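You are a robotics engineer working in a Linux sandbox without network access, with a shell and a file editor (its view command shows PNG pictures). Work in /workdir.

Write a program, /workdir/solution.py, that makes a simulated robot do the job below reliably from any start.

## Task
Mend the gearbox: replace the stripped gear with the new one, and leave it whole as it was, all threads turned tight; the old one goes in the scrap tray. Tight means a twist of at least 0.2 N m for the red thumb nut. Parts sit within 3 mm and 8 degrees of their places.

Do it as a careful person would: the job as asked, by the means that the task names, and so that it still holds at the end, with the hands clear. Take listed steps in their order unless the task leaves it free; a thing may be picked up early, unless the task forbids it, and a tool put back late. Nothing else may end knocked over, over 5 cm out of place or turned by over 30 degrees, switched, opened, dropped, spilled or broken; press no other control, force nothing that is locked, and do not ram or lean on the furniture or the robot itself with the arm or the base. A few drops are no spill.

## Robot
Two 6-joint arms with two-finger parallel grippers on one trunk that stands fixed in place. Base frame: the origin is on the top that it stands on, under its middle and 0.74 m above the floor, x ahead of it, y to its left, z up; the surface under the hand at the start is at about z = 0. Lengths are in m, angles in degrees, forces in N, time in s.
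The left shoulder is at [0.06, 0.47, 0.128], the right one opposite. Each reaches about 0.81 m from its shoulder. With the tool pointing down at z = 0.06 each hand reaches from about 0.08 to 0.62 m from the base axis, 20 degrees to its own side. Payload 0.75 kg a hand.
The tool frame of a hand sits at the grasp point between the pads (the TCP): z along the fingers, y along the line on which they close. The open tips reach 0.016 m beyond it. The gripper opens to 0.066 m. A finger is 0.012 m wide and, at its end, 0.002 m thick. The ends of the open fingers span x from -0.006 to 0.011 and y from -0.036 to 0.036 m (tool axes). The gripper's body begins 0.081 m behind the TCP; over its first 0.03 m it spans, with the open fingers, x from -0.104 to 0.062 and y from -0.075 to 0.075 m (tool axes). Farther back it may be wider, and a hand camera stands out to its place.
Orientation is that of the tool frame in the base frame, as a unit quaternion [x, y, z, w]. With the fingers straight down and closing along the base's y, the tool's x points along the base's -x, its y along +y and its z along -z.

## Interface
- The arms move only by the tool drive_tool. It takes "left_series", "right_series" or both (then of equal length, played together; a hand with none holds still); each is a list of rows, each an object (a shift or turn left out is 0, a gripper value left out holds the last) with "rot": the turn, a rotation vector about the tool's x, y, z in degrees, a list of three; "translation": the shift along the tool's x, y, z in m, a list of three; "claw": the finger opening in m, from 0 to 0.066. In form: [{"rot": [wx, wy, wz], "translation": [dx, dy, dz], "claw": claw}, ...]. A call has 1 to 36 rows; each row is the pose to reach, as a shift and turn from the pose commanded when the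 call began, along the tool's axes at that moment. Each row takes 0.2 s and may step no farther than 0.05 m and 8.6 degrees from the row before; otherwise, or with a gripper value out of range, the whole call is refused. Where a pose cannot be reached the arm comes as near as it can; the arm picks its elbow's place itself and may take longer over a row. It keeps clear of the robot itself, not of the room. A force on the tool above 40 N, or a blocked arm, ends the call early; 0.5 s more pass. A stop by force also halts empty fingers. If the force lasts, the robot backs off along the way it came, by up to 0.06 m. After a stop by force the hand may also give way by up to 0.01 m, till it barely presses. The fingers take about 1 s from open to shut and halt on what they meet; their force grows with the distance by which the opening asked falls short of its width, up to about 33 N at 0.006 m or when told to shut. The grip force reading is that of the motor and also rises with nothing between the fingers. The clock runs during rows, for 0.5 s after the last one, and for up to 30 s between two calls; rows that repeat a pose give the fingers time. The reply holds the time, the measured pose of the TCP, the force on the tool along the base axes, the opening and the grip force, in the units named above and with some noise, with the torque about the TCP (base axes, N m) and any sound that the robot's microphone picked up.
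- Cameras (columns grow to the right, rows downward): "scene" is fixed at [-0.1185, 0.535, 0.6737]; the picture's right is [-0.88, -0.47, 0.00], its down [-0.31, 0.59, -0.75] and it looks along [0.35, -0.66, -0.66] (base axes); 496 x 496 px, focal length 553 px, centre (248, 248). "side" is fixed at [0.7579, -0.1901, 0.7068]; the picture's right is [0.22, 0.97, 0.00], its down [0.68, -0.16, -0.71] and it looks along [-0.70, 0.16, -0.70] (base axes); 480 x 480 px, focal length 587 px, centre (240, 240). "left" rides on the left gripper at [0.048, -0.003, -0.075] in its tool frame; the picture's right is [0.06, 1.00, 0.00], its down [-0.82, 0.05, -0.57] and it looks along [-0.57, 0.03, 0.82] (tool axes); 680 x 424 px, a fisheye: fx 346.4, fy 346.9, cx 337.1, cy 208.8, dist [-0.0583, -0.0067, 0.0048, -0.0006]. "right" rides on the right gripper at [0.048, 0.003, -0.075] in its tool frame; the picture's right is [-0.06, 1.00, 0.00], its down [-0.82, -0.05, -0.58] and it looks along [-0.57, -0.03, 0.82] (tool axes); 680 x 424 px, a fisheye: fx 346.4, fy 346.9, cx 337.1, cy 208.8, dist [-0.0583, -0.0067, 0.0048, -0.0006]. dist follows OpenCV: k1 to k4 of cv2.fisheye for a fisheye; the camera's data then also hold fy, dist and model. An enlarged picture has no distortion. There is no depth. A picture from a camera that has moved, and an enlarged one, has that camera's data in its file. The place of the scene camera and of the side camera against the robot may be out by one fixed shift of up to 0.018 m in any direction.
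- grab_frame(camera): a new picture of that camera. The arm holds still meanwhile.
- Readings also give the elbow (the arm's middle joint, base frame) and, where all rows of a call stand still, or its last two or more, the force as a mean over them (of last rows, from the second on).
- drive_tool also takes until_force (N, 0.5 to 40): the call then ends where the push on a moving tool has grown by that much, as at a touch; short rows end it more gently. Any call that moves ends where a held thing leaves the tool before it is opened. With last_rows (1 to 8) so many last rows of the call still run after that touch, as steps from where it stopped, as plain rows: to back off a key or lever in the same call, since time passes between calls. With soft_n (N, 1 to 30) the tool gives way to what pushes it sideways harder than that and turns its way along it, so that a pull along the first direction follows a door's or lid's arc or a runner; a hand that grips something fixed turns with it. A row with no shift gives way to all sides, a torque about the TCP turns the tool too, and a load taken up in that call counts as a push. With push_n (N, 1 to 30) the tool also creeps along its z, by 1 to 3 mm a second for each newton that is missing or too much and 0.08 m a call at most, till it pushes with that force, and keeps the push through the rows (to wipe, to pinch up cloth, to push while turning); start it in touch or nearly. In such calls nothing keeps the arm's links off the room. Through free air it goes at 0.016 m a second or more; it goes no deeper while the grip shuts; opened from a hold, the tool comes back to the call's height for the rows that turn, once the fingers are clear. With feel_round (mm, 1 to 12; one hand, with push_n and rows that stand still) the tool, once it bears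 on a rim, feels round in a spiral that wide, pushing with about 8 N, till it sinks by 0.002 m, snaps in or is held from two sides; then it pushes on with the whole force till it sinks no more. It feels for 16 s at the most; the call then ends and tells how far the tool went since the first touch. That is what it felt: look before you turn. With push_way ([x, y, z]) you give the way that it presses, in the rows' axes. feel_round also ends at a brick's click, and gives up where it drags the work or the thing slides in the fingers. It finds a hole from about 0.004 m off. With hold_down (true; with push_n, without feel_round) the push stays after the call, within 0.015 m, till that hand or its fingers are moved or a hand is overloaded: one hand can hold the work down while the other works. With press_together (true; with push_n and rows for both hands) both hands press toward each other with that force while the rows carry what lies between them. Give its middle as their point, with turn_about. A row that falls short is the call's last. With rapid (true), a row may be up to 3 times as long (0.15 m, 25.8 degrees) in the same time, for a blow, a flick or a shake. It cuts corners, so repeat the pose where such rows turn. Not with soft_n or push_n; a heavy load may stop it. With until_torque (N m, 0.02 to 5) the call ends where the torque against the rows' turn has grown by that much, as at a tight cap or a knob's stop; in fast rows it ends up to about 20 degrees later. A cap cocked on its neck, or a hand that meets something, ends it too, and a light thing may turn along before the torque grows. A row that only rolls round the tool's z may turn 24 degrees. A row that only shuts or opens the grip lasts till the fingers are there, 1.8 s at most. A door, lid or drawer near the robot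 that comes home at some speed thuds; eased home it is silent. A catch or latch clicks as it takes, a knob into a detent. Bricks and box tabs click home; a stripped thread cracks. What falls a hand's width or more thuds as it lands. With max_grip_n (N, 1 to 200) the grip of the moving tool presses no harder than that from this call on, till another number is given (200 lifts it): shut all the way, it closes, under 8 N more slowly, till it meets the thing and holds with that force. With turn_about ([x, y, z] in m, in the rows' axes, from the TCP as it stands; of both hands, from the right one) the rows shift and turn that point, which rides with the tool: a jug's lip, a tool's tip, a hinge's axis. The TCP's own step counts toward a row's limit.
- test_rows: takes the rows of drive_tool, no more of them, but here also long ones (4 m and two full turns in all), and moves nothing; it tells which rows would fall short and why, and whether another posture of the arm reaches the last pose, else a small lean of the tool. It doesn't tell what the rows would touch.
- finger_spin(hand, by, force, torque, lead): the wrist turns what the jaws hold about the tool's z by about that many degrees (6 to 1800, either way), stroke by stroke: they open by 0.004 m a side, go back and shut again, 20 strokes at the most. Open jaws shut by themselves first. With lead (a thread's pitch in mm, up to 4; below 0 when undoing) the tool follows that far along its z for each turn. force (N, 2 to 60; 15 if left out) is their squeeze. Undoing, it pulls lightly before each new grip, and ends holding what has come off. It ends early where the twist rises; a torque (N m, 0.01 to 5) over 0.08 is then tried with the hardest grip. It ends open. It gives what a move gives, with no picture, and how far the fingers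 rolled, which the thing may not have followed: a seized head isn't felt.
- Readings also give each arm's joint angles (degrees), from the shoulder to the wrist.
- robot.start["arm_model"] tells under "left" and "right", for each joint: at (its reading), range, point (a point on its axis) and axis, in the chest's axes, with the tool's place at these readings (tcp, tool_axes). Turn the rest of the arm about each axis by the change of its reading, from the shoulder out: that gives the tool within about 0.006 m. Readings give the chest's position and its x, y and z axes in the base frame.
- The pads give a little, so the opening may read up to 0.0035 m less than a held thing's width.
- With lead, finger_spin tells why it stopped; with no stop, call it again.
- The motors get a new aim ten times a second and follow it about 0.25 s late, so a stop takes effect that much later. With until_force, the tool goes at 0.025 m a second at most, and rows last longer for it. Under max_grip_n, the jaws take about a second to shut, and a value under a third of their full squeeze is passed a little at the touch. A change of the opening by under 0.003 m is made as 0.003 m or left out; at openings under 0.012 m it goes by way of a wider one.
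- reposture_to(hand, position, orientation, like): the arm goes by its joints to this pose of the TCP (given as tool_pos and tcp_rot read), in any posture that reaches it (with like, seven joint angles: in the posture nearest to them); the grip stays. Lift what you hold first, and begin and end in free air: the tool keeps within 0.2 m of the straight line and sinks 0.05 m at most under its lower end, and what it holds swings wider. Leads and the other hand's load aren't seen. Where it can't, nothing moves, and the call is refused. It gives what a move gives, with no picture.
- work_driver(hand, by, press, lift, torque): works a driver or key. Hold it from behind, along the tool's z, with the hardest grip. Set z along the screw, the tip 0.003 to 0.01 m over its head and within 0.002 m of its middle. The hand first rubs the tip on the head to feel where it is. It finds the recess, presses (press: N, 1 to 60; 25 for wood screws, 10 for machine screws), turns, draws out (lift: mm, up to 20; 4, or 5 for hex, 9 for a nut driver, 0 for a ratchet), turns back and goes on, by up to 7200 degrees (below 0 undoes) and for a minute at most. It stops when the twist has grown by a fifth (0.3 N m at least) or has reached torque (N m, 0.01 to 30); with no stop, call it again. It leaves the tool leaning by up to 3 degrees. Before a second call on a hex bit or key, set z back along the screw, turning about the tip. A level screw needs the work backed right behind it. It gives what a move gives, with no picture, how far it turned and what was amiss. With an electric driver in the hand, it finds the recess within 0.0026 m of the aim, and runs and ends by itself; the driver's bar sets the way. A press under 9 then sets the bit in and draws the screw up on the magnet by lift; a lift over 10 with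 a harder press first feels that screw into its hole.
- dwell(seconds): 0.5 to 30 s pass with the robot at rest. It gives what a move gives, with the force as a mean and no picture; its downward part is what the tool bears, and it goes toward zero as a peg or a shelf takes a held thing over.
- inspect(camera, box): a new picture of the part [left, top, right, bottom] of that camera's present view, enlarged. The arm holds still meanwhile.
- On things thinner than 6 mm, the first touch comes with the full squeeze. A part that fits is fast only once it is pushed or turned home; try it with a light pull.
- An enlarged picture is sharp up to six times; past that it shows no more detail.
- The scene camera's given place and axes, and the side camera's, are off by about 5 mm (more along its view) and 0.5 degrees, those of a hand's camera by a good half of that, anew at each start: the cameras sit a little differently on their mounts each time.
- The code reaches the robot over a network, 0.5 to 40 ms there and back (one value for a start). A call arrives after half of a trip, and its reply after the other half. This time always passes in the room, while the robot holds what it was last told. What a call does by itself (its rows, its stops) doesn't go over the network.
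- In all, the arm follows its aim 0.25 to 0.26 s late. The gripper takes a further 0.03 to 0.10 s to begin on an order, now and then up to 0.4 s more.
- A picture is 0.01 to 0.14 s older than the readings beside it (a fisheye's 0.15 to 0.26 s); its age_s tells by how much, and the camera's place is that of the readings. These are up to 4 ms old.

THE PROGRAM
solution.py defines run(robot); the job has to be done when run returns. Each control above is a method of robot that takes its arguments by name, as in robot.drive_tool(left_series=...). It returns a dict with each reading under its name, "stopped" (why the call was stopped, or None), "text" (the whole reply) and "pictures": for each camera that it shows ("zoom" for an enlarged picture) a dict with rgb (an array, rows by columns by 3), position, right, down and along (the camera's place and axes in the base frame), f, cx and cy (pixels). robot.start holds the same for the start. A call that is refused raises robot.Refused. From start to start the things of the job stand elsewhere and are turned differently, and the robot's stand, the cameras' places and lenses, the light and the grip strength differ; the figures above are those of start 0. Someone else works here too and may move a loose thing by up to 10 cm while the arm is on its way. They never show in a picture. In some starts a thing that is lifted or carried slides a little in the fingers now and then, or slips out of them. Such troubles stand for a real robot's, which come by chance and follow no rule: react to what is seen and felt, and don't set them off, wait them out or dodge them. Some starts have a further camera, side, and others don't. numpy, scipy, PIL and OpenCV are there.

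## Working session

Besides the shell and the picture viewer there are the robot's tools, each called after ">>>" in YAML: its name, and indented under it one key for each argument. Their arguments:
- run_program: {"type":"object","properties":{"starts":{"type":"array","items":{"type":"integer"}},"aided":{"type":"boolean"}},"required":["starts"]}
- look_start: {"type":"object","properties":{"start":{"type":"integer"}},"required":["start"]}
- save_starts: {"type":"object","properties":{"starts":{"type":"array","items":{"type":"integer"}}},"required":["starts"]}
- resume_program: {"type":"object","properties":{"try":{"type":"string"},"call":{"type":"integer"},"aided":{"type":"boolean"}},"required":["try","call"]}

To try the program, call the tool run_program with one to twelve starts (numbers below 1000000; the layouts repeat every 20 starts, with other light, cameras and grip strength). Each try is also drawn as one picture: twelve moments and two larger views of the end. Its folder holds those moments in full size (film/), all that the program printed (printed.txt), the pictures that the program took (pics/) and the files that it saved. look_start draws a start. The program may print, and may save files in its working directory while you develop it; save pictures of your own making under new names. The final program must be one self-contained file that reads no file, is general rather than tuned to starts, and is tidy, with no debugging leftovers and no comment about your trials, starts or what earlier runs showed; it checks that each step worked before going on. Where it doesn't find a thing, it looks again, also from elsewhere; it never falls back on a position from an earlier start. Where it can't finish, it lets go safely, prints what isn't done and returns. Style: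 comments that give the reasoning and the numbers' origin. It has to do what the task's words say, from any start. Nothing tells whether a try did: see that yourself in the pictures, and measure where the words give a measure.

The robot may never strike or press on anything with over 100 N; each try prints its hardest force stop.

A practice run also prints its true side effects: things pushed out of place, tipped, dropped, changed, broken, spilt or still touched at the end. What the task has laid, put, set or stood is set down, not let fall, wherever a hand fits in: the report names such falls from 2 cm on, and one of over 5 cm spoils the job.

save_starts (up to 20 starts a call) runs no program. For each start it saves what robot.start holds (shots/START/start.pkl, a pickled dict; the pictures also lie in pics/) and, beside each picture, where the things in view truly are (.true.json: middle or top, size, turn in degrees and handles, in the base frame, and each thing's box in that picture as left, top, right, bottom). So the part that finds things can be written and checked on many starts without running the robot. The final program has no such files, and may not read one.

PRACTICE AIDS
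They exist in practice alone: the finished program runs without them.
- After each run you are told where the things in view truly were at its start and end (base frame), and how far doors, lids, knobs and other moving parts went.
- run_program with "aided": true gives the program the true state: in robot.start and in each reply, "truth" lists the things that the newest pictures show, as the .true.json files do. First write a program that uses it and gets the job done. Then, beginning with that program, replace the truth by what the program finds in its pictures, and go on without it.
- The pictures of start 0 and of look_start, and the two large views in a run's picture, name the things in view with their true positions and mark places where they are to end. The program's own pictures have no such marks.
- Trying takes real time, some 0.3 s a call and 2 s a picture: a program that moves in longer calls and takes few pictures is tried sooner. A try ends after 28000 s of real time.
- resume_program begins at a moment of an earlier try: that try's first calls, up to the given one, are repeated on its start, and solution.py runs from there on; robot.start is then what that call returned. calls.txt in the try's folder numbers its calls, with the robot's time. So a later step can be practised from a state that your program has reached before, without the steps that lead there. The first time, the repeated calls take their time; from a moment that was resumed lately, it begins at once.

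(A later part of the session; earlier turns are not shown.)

```bash
cd /workdir/dev; cat src/10_geometry.py src/20_view.py src/30_models.py
```

```text
from collections import namedtuple

import cv2
import numpy as np
from scipy import ndimage
from scipy.spatial.transform import Rotation

UP = np.array([0.0, 0.0, 1.0])
DEG = np.pi / 180


class Trouble(Exception):
    """A step did not work. The caller tries again or gives the job up."""


# ---------------------------------------------------------------- rigid motions

def frame(turn=None, at=(0, 0, 0)):
    """4 x 4 pose from a rotation matrix and a position."""
    pose = np.eye(4)
    if turn is not None:
        pose[:3, :3] = turn
    pose[:3, 3] = at
    return pose


def rotation(vector):
    return cv2.Rodrigues(np.asarray(vector, float))[0]


def rotvec(matrix):
    return Rotation.from_matrix(matrix[:3, :3]).as_rotvec()


def swing_onto(a, b):
    """The shortest rotation that takes one unit vector to another."""
    axis = np.cross(a, b)
    return rotation(axis * np.arctan2(norm(axis), a @ b) / (norm(axis) + 1e-12))


def flat(x, y, z=0.0, yaw=0.0):
    """Pose of something that stands level, turned by yaw."""
    return frame(rotation([0, 0, yaw]), (x, y, z))


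def yaw_of(pose):
    return np.arctan2(pose[1, 0] - pose[0, 1], pose[0, 0] + pose[1, 1])


def tilt_of(pose):
    return np.arccos(np.clip(pose[2, 2], -1, 1))


def inverse(pose):
    return frame(pose[:3, :3].T, -pose[:3, :3].T @ pose[:3, 3])


def carry(pose, points):
    return np.asarray(points, float) @ pose[:3, :3].T + pose[:3, 3]


def raised(pose, height):
    return frame(pose[:3, :3], pose[:3, 3] + height * UP)


def levelled(pose):
    """The pose without its tilt, where that is no more than a picture's error."""
    return flat(*pose[:3, 3], yaw_of(pose)) if tilt_of(pose) < 5 * DEG else pose


def nudged(pose, step):
    """The pose shifted by step[:3] and turned about its own origin by step[3:]."""
    return frame(rotation(step[3:6]) @ pose[:3, :3], pose[:3, 3] + step[:3])


def gap(goal, pose):
    """The step that nudged() needs to bring pose to goal."""
    return np.r_[goal[:3, 3] - pose[:3, 3], rotvec(goal[:3, :3] @ pose[:3, :3].T)]


def squared_up(matrix):
    u, _, v = np.linalg.svd(np.asarray(matrix, float))
    return u @ v


def norm(v):
    return np.linalg.norm(v, axis=-1)


def unit(v):
    return v / norm(v)


def wrapped(angle, period=2 * np.pi):
    return (angle + period / 2) % period - period / 2


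def jacobian(fun, x, step=1e-5):
    base = fun(x)
    return base, np.stack([(fun(x + step * e) - base) / step for e in np.eye(len(x))], -1)


def lattice(*axes):
    """All combinations of the axes' values, one to a row."""
    return np.stack(np.meshgrid(*axes, indexing="ij"), -1).reshape(-1, len(axes)).astype(float)


def span(reach, step):
    """Values from -reach to reach, with 0 among them."""
    n = int(np.ceil(reach / step - 1e-9))
    return np.arange(-n, n + 1) * step


class Belief:
    """One joint Gaussian estimate of all that the pictures calibrate, in named blocks."""

    def __init__(self):
        self.x, self.cov, self.blocks = np.zeros(0), np.zeros((0, 0)), {}

    def add(self, name, spread):
        self.blocks[name] = slice(len(self.x), len(self.x) + len(spread))
        self.x, self.cov = np.pad(self.x, (0, len(spread))), np.pad(self.cov, (0, len(spread)))
        self.loosen(name, spread)

    def of(self, name, x=None):
        return (self.x if x is None else x)[self.blocks[name]]

    def loosen(self, name, spread, keep=1.0):
        """Keeps that share of a block's value and adds fresh uncertainty to it."""
        block = self.blocks[name]
        self.x[block] *= keep
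        self.cov[block] *= keep
        self.cov[:, block] *= keep
        self.cov[block, block] += np.diag(np.square(spread))


# ---------------------------------------------------------------- pictures

class View:
    """One picture with its lens. `pose` is the camera's place: as read, until a better one is known."""

    def __init__(self, picture):
        self.rgb = cv2.GaussianBlur(picture["rgb"].astype(np.float32), (0, 0), 0.6)
        self.size = np.array(self.rgb.shape[1::-1])
        axes = np.array([picture["right"], picture["down"], picture["along"]]).T
        self.pose = frame(squared_up(axes), picture["position"])
        self.focal = np.array([picture["f"], picture.get("fy", picture["f"])])
        self.centre = np.array([picture["cx"], picture["cy"]]) - 0.5  # array indices name the pixels' middles
        self.dist = picture["dist"] if picture.get("model") == "fisheye" else None
        self.free = np.ones(self.rgb.shape[:2], np.uint8)
        self.fits = []  # DEV
        if self.dist is not None:
            # The fisheye's round border lies about 345 px from its centre.
            self.free[:] = 0
            cv2.circle(self.free, tuple(int(c) for c in self.centre), 330, 1, -1)

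    def _bend(self, angle):
        a, k = angle * angle, self.dist
        return 1 + a * (k[0] + a * (k[1] + a * (k[2] + a * k[3])))

    def pixels(self, points):
        """Where points, given in the camera's frame, lie in the picture."""
        xy, z = points[..., :2], points[..., 2:]
        if self.dist is None:
            return self.centre + self.focal * xy / np.maximum(z, 1e-4)
        radius = norm(xy)[..., None] + 1e-12
        angle = np.minimum(np.arctan2(radius, z), 1.5)
        return self.centre + self.focal * xy / radius * angle * self._bend(angle)

    def project(self, points):
        """The same for points in the base frame."""
        return self.pixels(carry(inverse(self.pose), points))

    def ground(self, pixels, height):
        """Where the pixels' rays meet the level plane at that height."""
        xy = (np.asarray(pixels, float) - self.centre) / self.focal
        radius = norm(xy)[..., None] + 1e-12
        angle = np.arctan(radius)
        if self.dist is not None:
            for _ in range(8):
                angle = radius / self._bend(angle)
        rays = np.concatenate([xy / radius * np.sin(angle), np.cos(angle)], -1) @ self.pose[:3, :3].T
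        return self.pose[:3, 3] + rays * (height - self.pose[2, 3]) / np.minimum(rays[..., 2:], -1e-3)

    def colours(self, pixels):
        p = np.asarray(pixels, np.float32).reshape(-1, 2)
        grid = np.pad(p, ((0, -len(p) % 256), (0, 0))).reshape(-1, 256, 2)  # remap wants a picture-shaped map
        found = cv2.remap(self.rgb, grid, None, cv2.INTER_LINEAR, borderMode=cv2.BORDER_REPLICATE)
        return found.reshape(-1, 3)[:len(p)].reshape(np.shape(pixels)[:-1] + (3,))

    def shows(self, pixels, margin=3):
        """Which pixels lie in the picture and are not hidden by the hand or its load."""
        inside = np.all((pixels >= margin) & (pixels < self.size - margin), -1)
        p = np.clip(pixels, 0, self.size - 1).astype(int)
        return inside & (self.free[p[..., 1], p[..., 0]] > 0)

    def hide(self, points, grow=3):
        """Marks the convex hull of points (base frame) as hidden."""
        hull = cv2.convexHull(np.clip(self.project(points), -5000, 5000).astype(np.int32))
        cv2.fillConvexPoly(self.free, hull, 0)
        cv2.polylines(self.free, [hull], True, 0, 2 * grow)


def light(rgb):
    return rgb.mean(-1) + 8


def tint(rgb, name):
    """How strongly a colour leans to a hue, whatever the brightness (grey is 0)."""
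    r, g, b = rgb[..., 0], rgb[..., 1], rgb[..., 2]
    lead = {"green": lambda: g - np.maximum(r, b), "blue": lambda: b - np.maximum(r, g),
            "red": lambda: r - np.maximum(g, b), "yellow": lambda: np.minimum(r, g) - b}[name]()
    return lead / light(rgb)


def is_mat(rgb):
    return (tint(rgb, "green") > 0.12) & (light(rgb) > 35)


# ---------------------------------------------------------------- fitting outlines

# Kinds of edge: the mix of red, green and blue that falls from inside to
# outside, and a test of the colours on the two sides. The further kind "any"
# takes whatever change of colour it meets.
EDGE_KINDS = {
    "on_mat": ((0.5, -1, 0.5), lambda i, o: is_mat(o) & (tint(i, "green") < 0.6 * tint(o, "green"))),
    "pale": ((0.33, 0.34, 0.33), lambda i, o: (light(i) > 1.3 * light(o)) & (tint(i, "yellow") < 0.2)
             & (np.maximum(tint(o, "blue"), tint(o, "red")) < 0.3)),
    "brass": ((0.5, 0.5, -1), lambda i, o: (tint(i, "yellow") > 0.08) & (tint(o, "yellow") < 0.6 * tint(i, "yellow"))),
    "blue": ((-0.5, -0.5, 1), lambda i, o: (tint(i, "blue") > 0.25) & (tint(o, "blue") < 0.6 * tint(i, "blue"))),
    "red": ((1, -0.5, -0.5), lambda i, o: (tint(i, "red") > 0.4) & (tint(o, "red") < 0.5 * tint(i, "red"))),
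    "dark": ((-0.33, -0.34, -0.33), lambda i, o: light(o) > 1.25 * light(i)),
}


class Edges:
    """Points on a model's edges, each with its tangent, its outward side and its kind."""

    FIELDS = ("points", "along", "out", "kind")

    def __init__(self, pieces):
        for k, name in enumerate(self.FIELDS):
            setattr(self, name, np.concatenate([piece[k] for piece in pieces]))

    def only(self, keep):
        return Edges([[getattr(self, name)[keep] for name in self.FIELDS]])

    def moved(self, pose):
        turn = pose[:3, :3].T
        return carry(pose, self.points), self.along @ turn, self.out @ turn, self.kind


def edge_piece(points, along, out, kind):
    along, out = np.broadcast_to(along, points.shape), np.broadcast_to(out, points.shape)
    return points, along, out, np.array([kind] * len(points), object)


def line_edge(a, b, out, kind, spacing=0.003):
    a, b = np.asarray(a, float), np.asarray(b, float)
    n = max(2, int(norm(b - a) / spacing))
    return edge_piece(a + (np.arange(n)[:, None] + 0.5) / n * (b - a), (b - a) / norm(b - a), np.array(out, float), kind)


def radial(angles):
    return np.c_[np.cos(angles), np.sin(angles), 0 * angles]


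def hole_edge(centre, radius, n=12):
    out = radial(np.arange(n) * 2 * np.pi / n)
    return edge_piece(centre + radius * out, np.cross(UP, out), -out, "any")


def seek_edges(view, edges, reach):
    """Searches across edges (camera frame). Gives the pixels found, their normals, and which were found and shown."""
    at = view.pixels(edges.points)
    along = view.pixels(edges.points + 1e-4 * edges.along) - at
    along /= norm(along)[:, None] + 1e-12
    normal = np.c_[-along[:, 1], along[:, 0]]
    normal *= np.sign(np.sum(normal * (view.pixels(edges.points + 1e-4 * edges.out) - at), 1))[:, None]
    # Half-pixel steps; the slope is taken over 2 px and the two sides' colours 2.5 px away.
    offsets = np.arange(-reach - 3, reach + 3.01, 0.5)
    across = at[:, None] + offsets[:, None] * normal[:, None]
    profile = sum(view.colours(across + s * along[:, None]) for s in (-0.8, 0, 0.8)) / 3
    slope, allowed = np.zeros((len(at), len(offsets) - 10)), np.zeros((len(at), len(offsets) - 10), bool)
    for kind in set(edges.kind):
        these = edges.kind == kind
        p = profile[these]
        change = p[:, 3:-7] - p[:, 7:-3]
        if kind == "any":
            slope[these], allowed[these] = norm(change) / np.sqrt(3), True
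        else:
            mix, test = EDGE_KINDS[kind]
            slope[these], allowed[these] = change @ np.array(mix, np.float32), test(p[:, :-10], p[:, 10:])
    offsets = offsets[5:-5]
    peak = (slope[:, 1:-1] >= slope[:, :-2]) & (slope[:, 1:-1] > slope[:, 2:]) & (slope[:, 1:-1] > 3)
    score = slope[:, 1:-1] * (peak & allowed[:, 1:-1]) / (1 + (offsets[1:-1] / reach) ** 2)
    rows, best = np.arange(len(at)), score.argmax(1) + 1
    a, b, c = (slope[rows, best + k] for k in (-1, 0, 1))
    shift = offsets[best] + 0.25 * (a - c) / np.minimum(a - 2 * b + c, -1e-6)
    found = at + np.clip(shift, -reach, reach)[:, None] * normal
    shown = view.shows(at) & (profile.min((1, 2)) < 240)  # where all is burnt out to white, no edge can show
    return found, normal, (score.max(1) > 0) & view.shows(found) & shown, shown


class Fit:
    """Result of fit_edges: parameters, their covariance, and how many and what share of the edges were met."""

    def __init__(self, x, cov, met=0, share=0.0):
        self.x, self.cov, self.met, self.share = x, cov, met, share


def fit_edges(view, models, place, x, cov, reaches, guess=None):
    """Moves rigid bodies until their edges lie on the picture's.

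    place(x) gives each body's pose in the camera's frame, and its model gives
    its Edges as an eye at some place sees them. x and cov are the prior;
    `reaches` are the search ranges in pixels, round by round.
    """
    prior, mean = np.linalg.inv(cov), x
    x = np.array(x if guess is None else guess, float)
    for reach in reaches:
        poses = place(x)
        bodies = [model(inverse(pose)[:3, 3]) for model, pose in zip(models, poses)]
        found, normal, valid, shown = seek_edges(view, Edges([b.moved(p) for b, p in zip(bodies, poses)]), reach)
        if valid.sum() < 8:
            return Fit(mean, cov)

        def misses(v):
            points = np.vstack([carry(pose, body.points) for body, pose in zip(bodies, place(v))])
            return np.sum((view.pixels(points) - found) * normal, 1)

        miss, slope = jacobian(misses, x)
        for scale in np.maximum(0.5, reach * np.array([0.5, 0.3, 0.15])):
            # Robust weights: a wrong edge far from the model has almost no pull.
            # Neighbouring samples share their errors, so each counts as 1.5 px at best.
            weight = valid / (1 + (miss / scale) ** 2) ** 2 / max(scale, 1.5) ** 2
            information = slope.T @ (slope * weight[:, None]) + prior
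            x = x - np.linalg.solve(information, slope.T @ (weight * miss) + prior @ (x - mean))
            miss = misses(x)
    met = valid & (np.abs(miss) < 1.0)
    fit = Fit(x, np.linalg.inv(information), int(met.sum()), met.sum() / max(shown.sum(), 1))
    fit.debug = (view.pixels(np.vstack([carry(p, b.points) for b, p in zip(bodies, place(x))])), valid, shown, miss)  # DEV
    return fit


def outline_scores(view, edges, poses, across):
    """For each pose (camera frame): how plainly the colour changes across the model's edges, from 0 to 1."""
    samples = np.stack([edges.points - across * edges.out, edges.points + across * edges.out])
    at = view.pixels(np.einsum("nij,kpj->knpi", poses[:, :3, :3], samples, optimize=True) + poses[:, None, :3, 3])
    inside, outside = view.colours(at)
    change, shown = norm(inside - outside), view.shows(at).all(0)
    # A pose that shows few of its edges must not win by chance.
    return (change / (change + 0.3 * light(inside + outside)) * shown).sum(1) / (shown.sum(1) + 0.15 * len(edges.points))


# ---------------------------------------------------------------- solids

# A solid is an upright prism with a rounded rectangle as its plan:
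# (x, y, half length, half width, rounding radius, bottom, top). The rounding
# adds to the rectangle, so a cylinder has half sizes of zero.

def pillar(x, y, radius, bottom, top):
    return x, y, 0.0, 0.0, radius, bottom, top


def block(x0, x1, y0, y1, bottom, top):
    return (x0 + x1) / 2, (y0 + y1) / 2, (x1 - x0) / 2, (y1 - y0) / 2, 0.0, bottom, top


def plan_distances(solids, points):
    """Seen from above: the distance of each point (column) from each solid (row); below zero inside."""
    s = np.asarray(solids, float)[:, None]
    side = np.abs(points[:, :2] - s[..., :2]) - s[..., 2:4]
    return norm(np.maximum(side, 0)) + np.minimum(side.max(-1), 0) - s[..., 4]


def hidden_by(solids, eye, points, margin=0.001):
    """Which points the solids hide from an eye above them: each sight line is tried at several heights."""
    hidden = np.zeros(len(points), bool)
    ray = (eye - points) / np.maximum(eye[2] - points[:, 2:], 1e-3)
    for x, y, dx, dy, radius, bottom, top in solids:
        heights = np.linspace(bottom, top, 2 + int((top - bottom) / 0.004))[:, None]
        climb = heights - points[:, 2]
        side = np.abs(points[:, :2] + climb[..., None] * ray[:, :2] - (x, y)) - (dx, dy)
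        hidden |= ((climb > 0.0015) & (heights < eye[2]) & (norm(np.maximum(side, 0)) < radius + margin)).any(0)
    return hidden


def skin(solids, spacing=0.008):
    """Points on the upper and lower rims of the solids."""
    points = []
    for x, y, dx, dy, radius, bottom, top in solids:
        out = radial(np.arange(24) * 15 * DEG + 0.01)[:, :2]
        corners = (x, y) + np.sign(out) * (dx, dy) + radius * out
        for a, b in zip(corners, np.roll(corners, -1, 0)):
            line = np.linspace(a, b, int(np.ceil(norm(b - a) / spacing)), endpoint=False)
            points += [(*p, z) for p in line for z in (bottom, top)]
    return np.array(points)


def box_outline(eye, centre, half, top, bottom, kind, corner=0.0, spacing=0.003):
    """Outline of a level box: its foot on the sides that face the eye, its top on the others."""
    pieces = []
    for axis in (0, 1):
        for sign in (-1, 1):
            out, along = sign * np.eye(3)[axis], np.eye(3)[1 - axis] * (half[1 - axis] - corner - 0.0005)
            middle = np.r_[centre, 0] + out * half[axis]
            middle[2] = bottom if (eye - middle) @ out > 0 else top
            pieces.append(line_edge(middle - along, middle + along, out, kind, spacing))
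    return pieces


# ---------------------------------------------------------------- the gearbox

# All sizes in this section and the next were measured in close pictures.
# Gearbox frame: on the bench under the bridge's middle, y along the bridge
# toward the motor's end, x toward the motor's side.
STUD_Y, STUD_TOP, POST_TOP = (0.084, -0.084), 0.092, 0.065
SHAFT_Y, SHAFT_TOP, SHOULDER_Z = (0.034, -0.002, -0.038), 0.076, (0.020, 0.031, 0.042)
BRIDGE_TOP = 0.074
FIXTURE = [block(-0.044, 0.099, -0.126, 0.126, 0.0, 0.008), block(-0.044, 0.042, -0.126, 0.126, 0.0, 0.014)]  # plate; blocks and bolts
CASE_SOLIDS = [pillar(0, y, 0.0075, 0.014, POST_TOP) for y in STUD_Y] \
    + [pillar(0, y, 0.003, POST_TOP, STUD_TOP) for y in STUD_Y] \
    + [pillar(0, y, 0.007, 0.014, z) for y, z in zip(SHAFT_Y, SHOULDER_Z)] \
    + [pillar(0, y, 0.003, z, SHAFT_TOP) for y, z in zip(SHAFT_Y, SHOULDER_Z)] \
    + [block(0.028, 0.095, 0.046, 0.079, 0.010, 0.043), block(-0.013, 0.028, 0.057, 0.067, 0.020, 0.031)]  # motor, worm
# The robot's own camera mast, and an arm's foot with the room that the robot's guard keeps round it.
MAST = [pillar(0, 0, 0.046, 0, 0.035), pillar(0, 0, 0.035, 0, 0.075), pillar(0, 0, 0.022, 0, 0.9)]
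FOOT = [pillar(0, 0, 0.118, 0, 0.03), pillar(0, 0, 0.092, 0, 0.17)]
# The six brass blocks leave the case 1.4 mm of play each way: (x, y, half sizes).
BLOCKS = [(x, y, 0.0042, 0.0133) for x in (-0.0374, 0.0374) for y in (-0.026, 0.026)] \
    + [(0.0, y, 0.0123, 0.0042) for y in (-0.1035, 0.1035)]


def fixture_edges(eye):
    pieces = box_outline(eye, (0.0275, 0), (0.0714, 0.1259), 0.007, 0.002, "on_mat")
    for x, y, dx, dy in BLOCKS:
        pieces += box_outline(eye, (x, y), (dx, dy), 0.0145, 0.0145, "brass", spacing=0.002)
    return Edges(pieces)


def case_edges(eye):
    return Edges(box_outline(eye, (0, 0), (0.032, 0.098), 0.014, 0.014, "pale", 0.008, 0.002))


# ---------------------------------------------------------------- the loose parts

# A part's frame lies in the middle of its underside, with z up.

class Wheel:
    """A toothed or lobed disc with a bore. Its teeth reach from the height `foot` up to `thickness`.

    `profile` is half a tooth: (radius, share of the pitch from its middle).
    """

    def __init__(self, teeth, profile, foot, thickness, solids, bore, **sizes):
        self.__dict__.update(sizes)
        self.period, self.foot, self.thickness = 2 * np.pi / teeth, foot, thickness
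        self.solids, self.height = solids, solids[-1][-1]
        self.plan, self.bore = solids[:1], [hole_edge(self.height * UP, bore, 24)] if bore else []
        radius, share = np.array(profile).T
        self.radii = np.tile(np.r_[radius[::-1], radius], teeth)
        self.angles = (np.arange(teeth)[:, None] + np.r_[-share[::-1], share]).ravel() * self.period
        corners = self.radii[:, None] * radial(self.angles)
        step = np.roll(corners, -1, 0) - corners
        along = step / norm(step)[:, None]
        self.rim = Edges([edge_piece(corners + step / 2, along, np.cross(along, UP), "any")])

    def edges(self, eye):
        """The upper rim and the bore, and the lower rim where the sight line passes the teeth."""
        probe = self.rim.points + 0.0003 * self.rim.out
        sight = probe + np.linspace(0, (self.thickness - self.foot) / eye[2], 8)[:, None, None] * (eye - probe)
        rim = np.interp(np.arctan2(sight[..., 1], sight[..., 0]), self.angles, self.radii, period=2 * np.pi)
        foot = self.rim.only((norm(sight[..., :2]) > rim).all(0) & (np.sum((eye - probe) * self.rim.out, 1) > 0.1 * eye[2]))
        edges = Edges([foot.moved(flat(0, 0, self.foot)), self.rim.moved(flat(0, 0, self.thickness))] + self.bore)
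        return edges.only(~hidden_by(self.solids[1:], eye, edges.points)) if self.solids[1:] else edges


# `across` is the width where the fingers take it, `tip_height` how high their
# ends stay over its underside, and `grip_height` the middle of what they touch.
# A gear is taken by its pinion or hexagon hub, which no neighbour covers.
TEETH = 34, [(0.0265, 0.125), (0.0237, 0.37)]
LOBES = 8, [(0.0139, 0.04), (0.0139, 0.13), (0.0132, 0.27), (0.0127, 0.42)]
GEAR = Wheel(*TEETH, 0.0, 0.010, [pillar(0, 0, 0.0265, 0, 0.010), pillar(0, 0, 0.012, 0.010, 0.022)], 0.0033,
             across=0.019, tip_height=0.0118, grip_height=0.017, pin_top=SHAFT_TOP)
NUT = Wheel(*LOBES, 0.006, 0.015, [pillar(0, 0, 0.014, 0, 0.015)], 0.0033,
            across=0.026, tip_height=0.0025, grip_height=0.0105, pin_top=STUD_TOP)
# The same, fallen upside down: the gear stands on its hub and is taken by its rim, and
# the nut shows its collar. On this side the bores are countersunk and have no crisp edge.
GEAR.upturned = Wheel(*TEETH, 0.012, 0.022, [pillar(0, 0, 0.0265, 0, 0.022)], None,
                      across=0.0515, tip_height=0.0125, grip_height=0.017)
NUT.upturned = Wheel(*LOBES, 0.0, 0.009, [pillar(0, 0, 0.014, 0, 0.009), pillar(0, 0, 0.008, 0.009, 0.015)], None,
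                     across=0.026, tip_height=0.0015, grip_height=0.005)


class Bridge:
    """The bearing bridge, along y. Its label lies toward +y, and its holes fit that way only."""
    period, foot, thickness, height = 2 * np.pi, 0.0, 0.009, 0.009
    across, tip_height, grip_height, pin_top = 0.030, 0.0013, 0.005, STUD_TOP
    solids = plan = [(0, 0, 0.005, 0.088, 0.010, 0, 0.009)]
    label = lattice(span(0.003, 0.003), 0.059 + span(0.008, 0.004), [0.009])
    holes = [hole_edge(np.array([0, y, 0.009]), 0.0034) for y in STUD_Y + SHAFT_Y]

    def edges(self, eye):
        out = radial(np.arange(7.5, 360, 15) * DEG)
        corners = np.sign(out) * (0.005, 0.088, 0) + 0.010 * out
        corners[:, 2] = np.where(np.sum((eye - corners) * out, 1) > 0, 0.0005, 0.0085)
        return Edges(box_outline(eye, (0, 0), (0.015, 0.098), 0.0085, 0.0005, "blue", 0.010) + self.holes
                     + [edge_piece(corners, np.cross(UP, out), out, "blue")])


class Tray:
    period, height, thickness, floor = np.pi, 0.030, 0.030, 0.004
    plan = [block(-0.065, 0.065, -0.055, 0.055, 0, 0.03)]
    solids = [block(x, x + 0.006, -0.055, 0.055, 0, 0.03) for x in (-0.065, 0.059)] \
        + [block(-0.065, 0.065, y, y + 0.006, 0, 0.03) for y in (-0.055, 0.049)]

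    def edges(self, eye):
        return Edges(box_outline(eye, (0, 0), (0.065, 0.055), 0.030, 0.0, "red", 0.004, 0.004))


BRIDGE, TRAY = Bridge(), Tray()
BRIDGE.upturned = BRIDGE


def turned_over(model, pose):
    """The same place of a part, with its other face counted as the top."""
    return pose @ frame(rotation([0, np.pi, 0]), model.height * UP)


# ---------------------------------------------------------------- the hand

# The finger's outline in the tool frame, triangulated from pictures at several
# openings: (x, y outward from the pad's face, z).
TIP_FRONT, TIP_BACK = (0.0087, -0.0001, 0.0152), (-0.0012, -0.0001, 0.0152)
OUTER_EDGE = (0.0087, 0.0018, 0.0152), (0.0135, 0.0122, -0.0088)
INNER_EDGE_END = (-0.0142, 0.0035, -0.0208)
TIP = np.array([0.0037, 0.0, 0.0156])  # the middle between the fingers' ends
TIP_HALF_WIDTH = 0.005
# Sections of a finger, (z, x from, x to, y from, y to), and the boxes of the
# hand's body, (x, y and z ranges), both read from side views.
FINGER_SECTIONS = np.array([(0.0156, -0.0012, 0.0087, 0, 0.002), (-0.039, -0.021, 0.023, 0.005, 0.025),
                            (-0.050, -0.023, 0.031, 0.006, 0.0265), (-0.072, -0.016, 0.024, 0.007, 0.0265)])
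BODY_BOXES = [((-0.016, 0.025), (-0.075, 0.075), (-0.100, -0.070)),  # rail
              ((0.025, 0.064), (-0.012, 0.012), (-0.092, -0.068)),  # camera
              ((-0.110, -0.036), (-0.025, 0.025), (-0.142, -0.096)),  # housing on the back
              ((-0.036, 0.030), (-0.030, 0.030), (-0.230, -0.085))]  # motor and wrist
BODY_POINTS = np.vstack([lattice(*[np.linspace(a, b, 2 + int((b - a) / d)) for (a, b), d in zip(box, (0.014, 0.014, 0.05))])
                         for box in BODY_BOXES])
# Points all round a finger, closer together than a stud is thick.
FINGER_SKIN = np.vstack([skin([block(*[np.interp(-z, -FINGER_SECTIONS[:, 0], c) for c in FINGER_SECTIONS.T[1:]], z, z)], 0.005)[::2]
                         for z in np.linspace(0.0156, -0.072, 23)])


def on_finger(points, side, width):
    return (np.asarray(points, float) + (0, width / 2, 0)) * (1, side, 1)


def finger_edges(width):
    pieces = []
    for side in (-1, 1):
        front, back, end, a, b = on_finger([TIP_FRONT, TIP_BACK, INNER_EDGE_END, *OUTER_EDGE], side, width)
        pieces += [line_edge(a, b, (0.5, side * 0.5, 0.5), "dark", 0.001),
                   line_edge(front - [0.001, 0, 0], back + [0.001, 0, 0], (0, -side * 0.7, 0.7), "dark", 0.0007),
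                   line_edge(back, end, (-0.7, -side * 0.7, 0), "dark", 0.0015)]
    return Edges(pieces)


def hide_fingers(view, tool, width):
    """Masks both fingers, each as a blade and a root."""
    blade = [TIP_FRONT, TIP_BACK, OUTER_EDGE[0], (0.0165, 0.019, -0.024), (-0.0175, 0.0044, -0.030), (-0.0285, 0.0075, -0.060)]
    root = [(0.0165, 0.005, -0.024), (0.020, 0.005, -0.032), (0.020, 0.030, -0.032), (0.020, 0.070, -0.032),
            (-0.0285, 0.0075, -0.060), (0.015, 0.070, -0.068), (0.015, 0.008, -0.068)]
    for side in (-1, 1):
        for shape in (blade, root):
            view.hide(carry(tool, on_finger(shape, side, width)))
```

```bash
cd /workdir/dev; cat src/50_arm.py
```

```text
# ---------------------------------------------------------------- the arms

LOG = []  # DEV
def about(axis, angles):
    """Rotation matrices about the y (1) or z (2) axis, for any shape of angles."""
    a, b = (axis + 1) % 3, (axis + 2) % 3
    turn = np.zeros(np.shape(angles) + (3, 3))
    turn[..., axis, axis] = 1
    turn[..., a, a] = turn[..., b, b] = np.cos(angles)
    turn[..., b, a] = np.sin(angles)
    turn[..., a, b] = -turn[..., b, a]
    return turn


def hand_turn(yaw, lean=0.0):
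    """Tool orientation. At yaw 0 the fingers close along y and the camera is on the -x side.

    A lean turns the tool about the closing line, so the pads stay upright;
    above zero it moves the wrist away from the camera's side.
    """
    return about(2, yaw) @ about(1, np.pi + np.asarray(lean))


class Chain:
    """Kinematics of one arm (waist, shoulder, elbow, roll, pitch, roll), sized from the robot's own model."""

    JOINTS = [0, 1, 3, 4, 5, 6]  # the third of the seven readings is a dummy
    # The robot's guard against itself halts the waist at 77 degrees and the elbow
    # from 154, and near zero pitch the two rolls fall into line. Plans keep clear of all three.
    WAIST_LIMIT, ELBOW_LIMIT, LEAST_PITCH = 75 * DEG, 148 * DEG, 15 * DEG

    def __init__(self, start, side):
        model = start["arm_model"][side]
        points = np.array(model["point"])[self.JOINTS]
        self.shoulder = points[1] + start["chest position"]
        self.sense = np.sign(model["axis"][0][2])
        upper = points[2] - points[1]
        self.upper, self.fore, self.hand = norm(upper), norm(points[4] - points[2]), norm(model["tcp"] - points[4])
        ahead = np.cross(model["axis"][1], UP)
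        self.crook = np.arctan2(upper @ ahead, upper[2]) - model["at"][1] * DEG
        self.low, self.high = (np.radians(model["range"])[self.JOINTS] + (4 * DEG, -4 * DEG)).T
        self.high[0], self.high[2], self.low[4] = self.WAIST_LIMIT, self.ELBOW_LIMIT, self.LEAST_PITCH

    def links(self, q):
        """The elbow's and the wrist's places and the tool's orientation."""
        waist = about(2, self.sense * q[0])
        forearm = waist @ about(1, q[1] + q[2])
        elbow = self.shoulder + self.upper * waist @ (np.sin(q[1] + self.crook), 0, np.cos(q[1] + self.crook))
        turn = forearm @ about(2, self.sense * q[3]) @ about(1, q[4]) @ about(2, self.sense * q[5])
        return elbow, elbow + self.fore * forearm[:, 2], turn

    def pose(self, q):
        _, wrist, turn = self.links(q)
        return frame(turn, wrist + self.hand * turn[:, 2])

    def joints(self, poses):
        """Joint angles, elbow up, for one pose or a stack. Out of reach, the arm comes out straight."""
        x, y, z = np.moveaxis(poses[..., :3, 3] - self.hand * poses[..., :3, 2] - self.shoulder, -1, 0)
        a, b, waist = self.upper, self.fore, np.arctan2(y, x)
        bend = np.arccos(np.clip((x * x + y * y + z * z - a * a - b * b) / (2 * a * b), -1, 1))
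        rise = np.arctan2(np.hypot(x, y), z) - np.arctan2(b * np.sin(bend), a + b * np.cos(bend))
        w = np.swapaxes(about(2, waist) @ about(1, rise + bend), -1, -2) @ poses[..., :3, :3]
        rolls = np.arctan2(w[..., 1, 2], w[..., 0, 2]), np.arctan2(w[..., 2, 1], -w[..., 2, 0])
        return np.stack([self.sense * waist, rise - self.crook, bend + self.crook,
                         self.sense * rolls[0], np.arccos(np.clip(w[..., 2, 2], -1, 1)), self.sense * rolls[1]], -1)

    def allows(self, q, leeway=0.0, roll=80 * DEG):
        """Whether the arm works well at these angles. Only a hand that points sideways needs more `roll` of the forearm."""
        bent = q[..., 2] - self.crook > 25 * DEG - 10 * leeway  # a nearly straight arm cannot correct its reach
        return np.all((q >= self.low - leeway) & (q <= self.high + leeway), -1) & bent & (np.abs(q[..., 3]) < roll)


class Arm:
    """Moves one arm by its joints, allowing for their friction and for what the pictures calibrate.

    The true joint angles are the read ones plus offsets that stay the same
    through a job. What these do not explain is a small "local" error of the
    tool's pose, which is forgotten as the hand moves on.
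    """

    LOCAL = np.r_[[0.0006] * 3, [0.15 * DEG] * 3]

    def __init__(self, robot, side, belief):
        self.robot, self.side, self.belief = robot, side, belief
        self.chain = Chain(robot.start, side)
        belief.add((side, "joints"), np.radians([0.6, 0.6, 0.7, 2.5, 2.5, 2.5]))
        belief.add((side, "mount"), [0.003] * 3 + [0.005] * 3)
        belief.add((side, "local"), self.LOCAL)
        self.sign = s = 1 if side == "left" else -1
        self.mount = frame(squared_up([[s * 0.060, -0.8165, -0.5743], [0.9982, s * 0.049, s * 0.0347], [0, -0.5753, 0.818]]),
                           (0.0477, -s * 0.003, -0.075))
        self.q = self.goal = None
        self.note(robot.start)
        self.aim, self.aim_known = self.q + self.sag(self.q), False
        # How far an aim must lead before its joint slides, backward and forward; every free move refines it.
        self.slip = np.outer((-1, 1), np.radians([0.15, 0.9, 0.5, 0.15, 0.25, 0.25]))

    def note(self, reply):
        """Takes in a reply. Joint angles (read to 0.1 degree) and tool pose (0.1 mm) refine each other."""
        q = np.radians(reply[self.side + "_joint angles"])[Chain.JOINTS]
        read = frame(Rotation.from_quat(reply[self.side + "_tcp_rot"]).as_matrix(), reply[self.side + "_tool_pos"])
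        miss, slope = jacobian(lambda v: np.repeat([1e4, 500], 3) * gap(read, self.chain.pose(v)), q)
        q -= np.linalg.solve(slope.T @ slope + np.eye(6) / (0.1 * DEG) ** 2, slope.T @ miss)
        if self.q is not None:
            keep = np.exp(-norm(q - self.q) / (40 * DEG))
            self.belief.loosen((self.side, "local"), self.LOCAL * np.sqrt(1 - keep ** 2), keep)
        self.q, self.width = q, reply[self.side + "_width"]
        self.stopped = "was stopped by force" if reply.get("stopped") else "could not reach" if "out of reach" in reply.get("text", "") else None
        self.force, self.torque = np.array(reply[self.side + "_force"]), np.array(reply[self.side + "_torque"])

    def tool_at(self, q, x=None):
        return nudged(self.chain.pose(q + self.belief.of((self.side, "joints"), x)), self.belief.of((self.side, "local"), x))

    @property
    def tool(self):
        return self.tool_at(self.q)

    def lens(self, x=None):
        """The camera's pose in the tool's frame."""
        return nudged(self.mount, self.belief.of((self.side, "mount"), x))

    def joints_for(self, goals):
        local = self.belief.of((self.side, "local"))
        goals = np.array(goals, float)
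        goals[..., :3, :3] = rotation(-local[3:]) @ goals[..., :3, :3]
        goals[..., :3, 3] -= local[:3]
        return self.chain.joints(goals) - self.belief.of((self.side, "joints"))

    def play(self, aims, claw=None):
        """Sends joint aims as rows, cut finer where a step is more than a row may take.

        With a `claw`, the arm first eases off, so that the hand does not
        spring or creep, and the fingers move before the aims follow.
        """
        path = [self.aim]
        for aim in ([] if claw is None else [self.eased()] * 2) + list(aims):
            step = gap(self.chain.pose(aim), self.chain.pose(path[-1]))
            most = 23 * DEG if np.array_equal(aim[:5], path[-1][:5]) else 8 * DEG
            path += list(np.linspace(path[-1], aim, 1 + int(max(1, np.ceil(norm(step[:3]) / 0.045), np.ceil(norm(step[3:]) / most))))[1:])
        for first in range(1, len(path), 36):
            origin, rows, turn = inverse(self.chain.pose(self.aim)), [], np.zeros(3)
            for aim in path[first:first + 36]:
                step = origin @ self.chain.pose(aim)
                short = rotvec(step)
                turn = min(short, short * (1 - 2 * np.pi / max(norm(short), 1e-9)), key=lambda v: norm(v - turn))
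                rows.append({"translation": step[:3, 3].round(6).tolist(), "rot": np.degrees(turn).round(4).tolist()})
            if claw is not None and first == 1:
                next(row for before, row in zip(rows, rows[1:]) if row == before)["claw"] = float(claw)
            self.note(self.robot.drive_tool(**{self.side + "_series": rows}))
            self.aim = aim.copy()
            LOG.append((self.side, np.array(path[first - 1:first + 36]), self.q, self.force, self.torque, self.width, self.stopped))  # DEV
            if self.stopped:
                self.aim, self.aim_known = self.q, False  # the robot now aims about where the tool stands
                return

    def restate_aim(self):
        """Rows count from the robot's last aim, which it never tells. In free air, this sets it outright."""
        pose = self.chain.pose(self.q + self.sag(self.q))
        try:
            self.note(self.robot.reposture_to(hand=self.side, position=pose[:3, 3].tolist(), like=np.degrees(np.insert(self.q, 2, 0)).tolist(),
                                              orientation=Rotation.from_matrix(pose[:3, :3]).as_quat().tolist()))
            self.aim, self.aim_known = self.chain.joints(pose), True
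        except self.robot.Refused:
            pass  # the guess is near enough to go on with, and the next crossing tries again

    def sag(self, q):
        """Aim minus angle that holds the arm's weight, from the shoulder's and the elbow's lag at many reaches."""
        upper, fore = np.sin(q[1] + self.chain.crook), np.sin(q[1] + q[2])
        return np.radians([0, -0.85 * upper - 0.95 * fore, -0.3 * fore, 0, 0, 0])

    def eased(self):
        """The aim in the middle of the joints' friction, at which the tool pushes on nothing."""
        return self.q + self.sag(self.q) + self.slip.mean(0)

    def give(self):
        """How far to aim past a touch for a light push: half a degree at the shoulder or elbow, some 3 to 6 N."""
        rates = (self.joints_for(raised(self.tool, 0.001)) - self.q)[1:3] / 0.001
        return np.clip(0.5 * DEG / np.abs(rates).max(), 0.0015, 0.004)

    def follow(self, path, touching=False, rest=2, claw=None):
        """Leads the joints along a path, each aim running ahead of its joint by the slip.

        With a `claw` the fingers move first. At the end `rest` rows hold still,
        and unless the tool is `touching` something, the lag left refines the slip.
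        """
        self.goal, stands, way, aims = self.tool_at(path[-1]), self.q, np.full(6, -1), []
        lead = (self.aim if claw is None else self.eased()) - self.q - self.sag(self.q)
        lead = np.clip(lead, *(self.slip + 0.15 * np.outer((1, -1), self.slip[1] - self.slip[0])))
        for q in path:
            moves = np.abs(q - stands) > np.radians([0.04, 0.06, 0.06, 0.12, 0.12, 0.2])
            way, stands = np.where(moves, q > stands, way), np.where(moves, q, stands)
            lead = np.where(moves, self.slip[way, range(6)], lead)
            if not aims and len(path) > 1:
                aims.append(self.q + self.sag(self.q) + lead)  # take up the slack first, so that all joints start together
            aims.append(stands + self.sag(stands) + lead)
        self.play(aims + aims[-1:] * rest, claw)
        if not touching and not self.stopped:
            lag = self.aim - self.q - self.sag(self.q)
            for j in np.flatnonzero(way >= 0):
                self.slip[way[j], j] += 0.5 * (lag[j] - self.slip[way[j], j])
            lack = np.maximum(self.slip[0] - self.slip[1] + 0.1 * DEG, 0)
            self.slip += np.outer((-0.5, 0.5), lack)

    def line(self, goal, step=0.02, **options):
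        """Moves the tool straight to a pose, `step` metres to a row."""
        start = self.tool
        way = gap(goal, start)
        n = int(max(1, np.ceil(norm(way[:3]) / step), np.ceil(norm(way[3:]) / (6 * DEG))))
        self.follow(self.joints_for([nudged(start, way * (k + 1) / n) for k in range(n)]), **options)

    def settle(self, goal, across=0.0008, tries=6):
        """Works the tool onto a pose in free air. Says whether it is there, to `across` sideways."""
        for n in range(tries + 1):
            miss = gap(goal @ frame(at=TIP), self.tool @ frame(at=TIP))
            there = norm(miss[:2]) < across and abs(miss[2]) < 2 * across and norm(miss[3:]) < 0.4 * DEG + 5 * across
            if there or n == tries or self.stopped:
                return there
            self.follow([self.joints_for(goal)])

    def grip(self, opening):
        self.play([], opening)

    def picture(self):
        """A new picture, with the fingers masked. The pause lets the picture's age pass with the arm at rest."""
        self.note(self.robot.dwell(seconds=0.5))
        view = View(self.robot.grab_frame(camera=self.side)["pictures"][self.side])
        view.arm, view.q, view.width = self, self.q, self.width
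        view.pose = self.tool @ self.lens()
        hide_fingers(view, self.tool, self.width)
        return view
```

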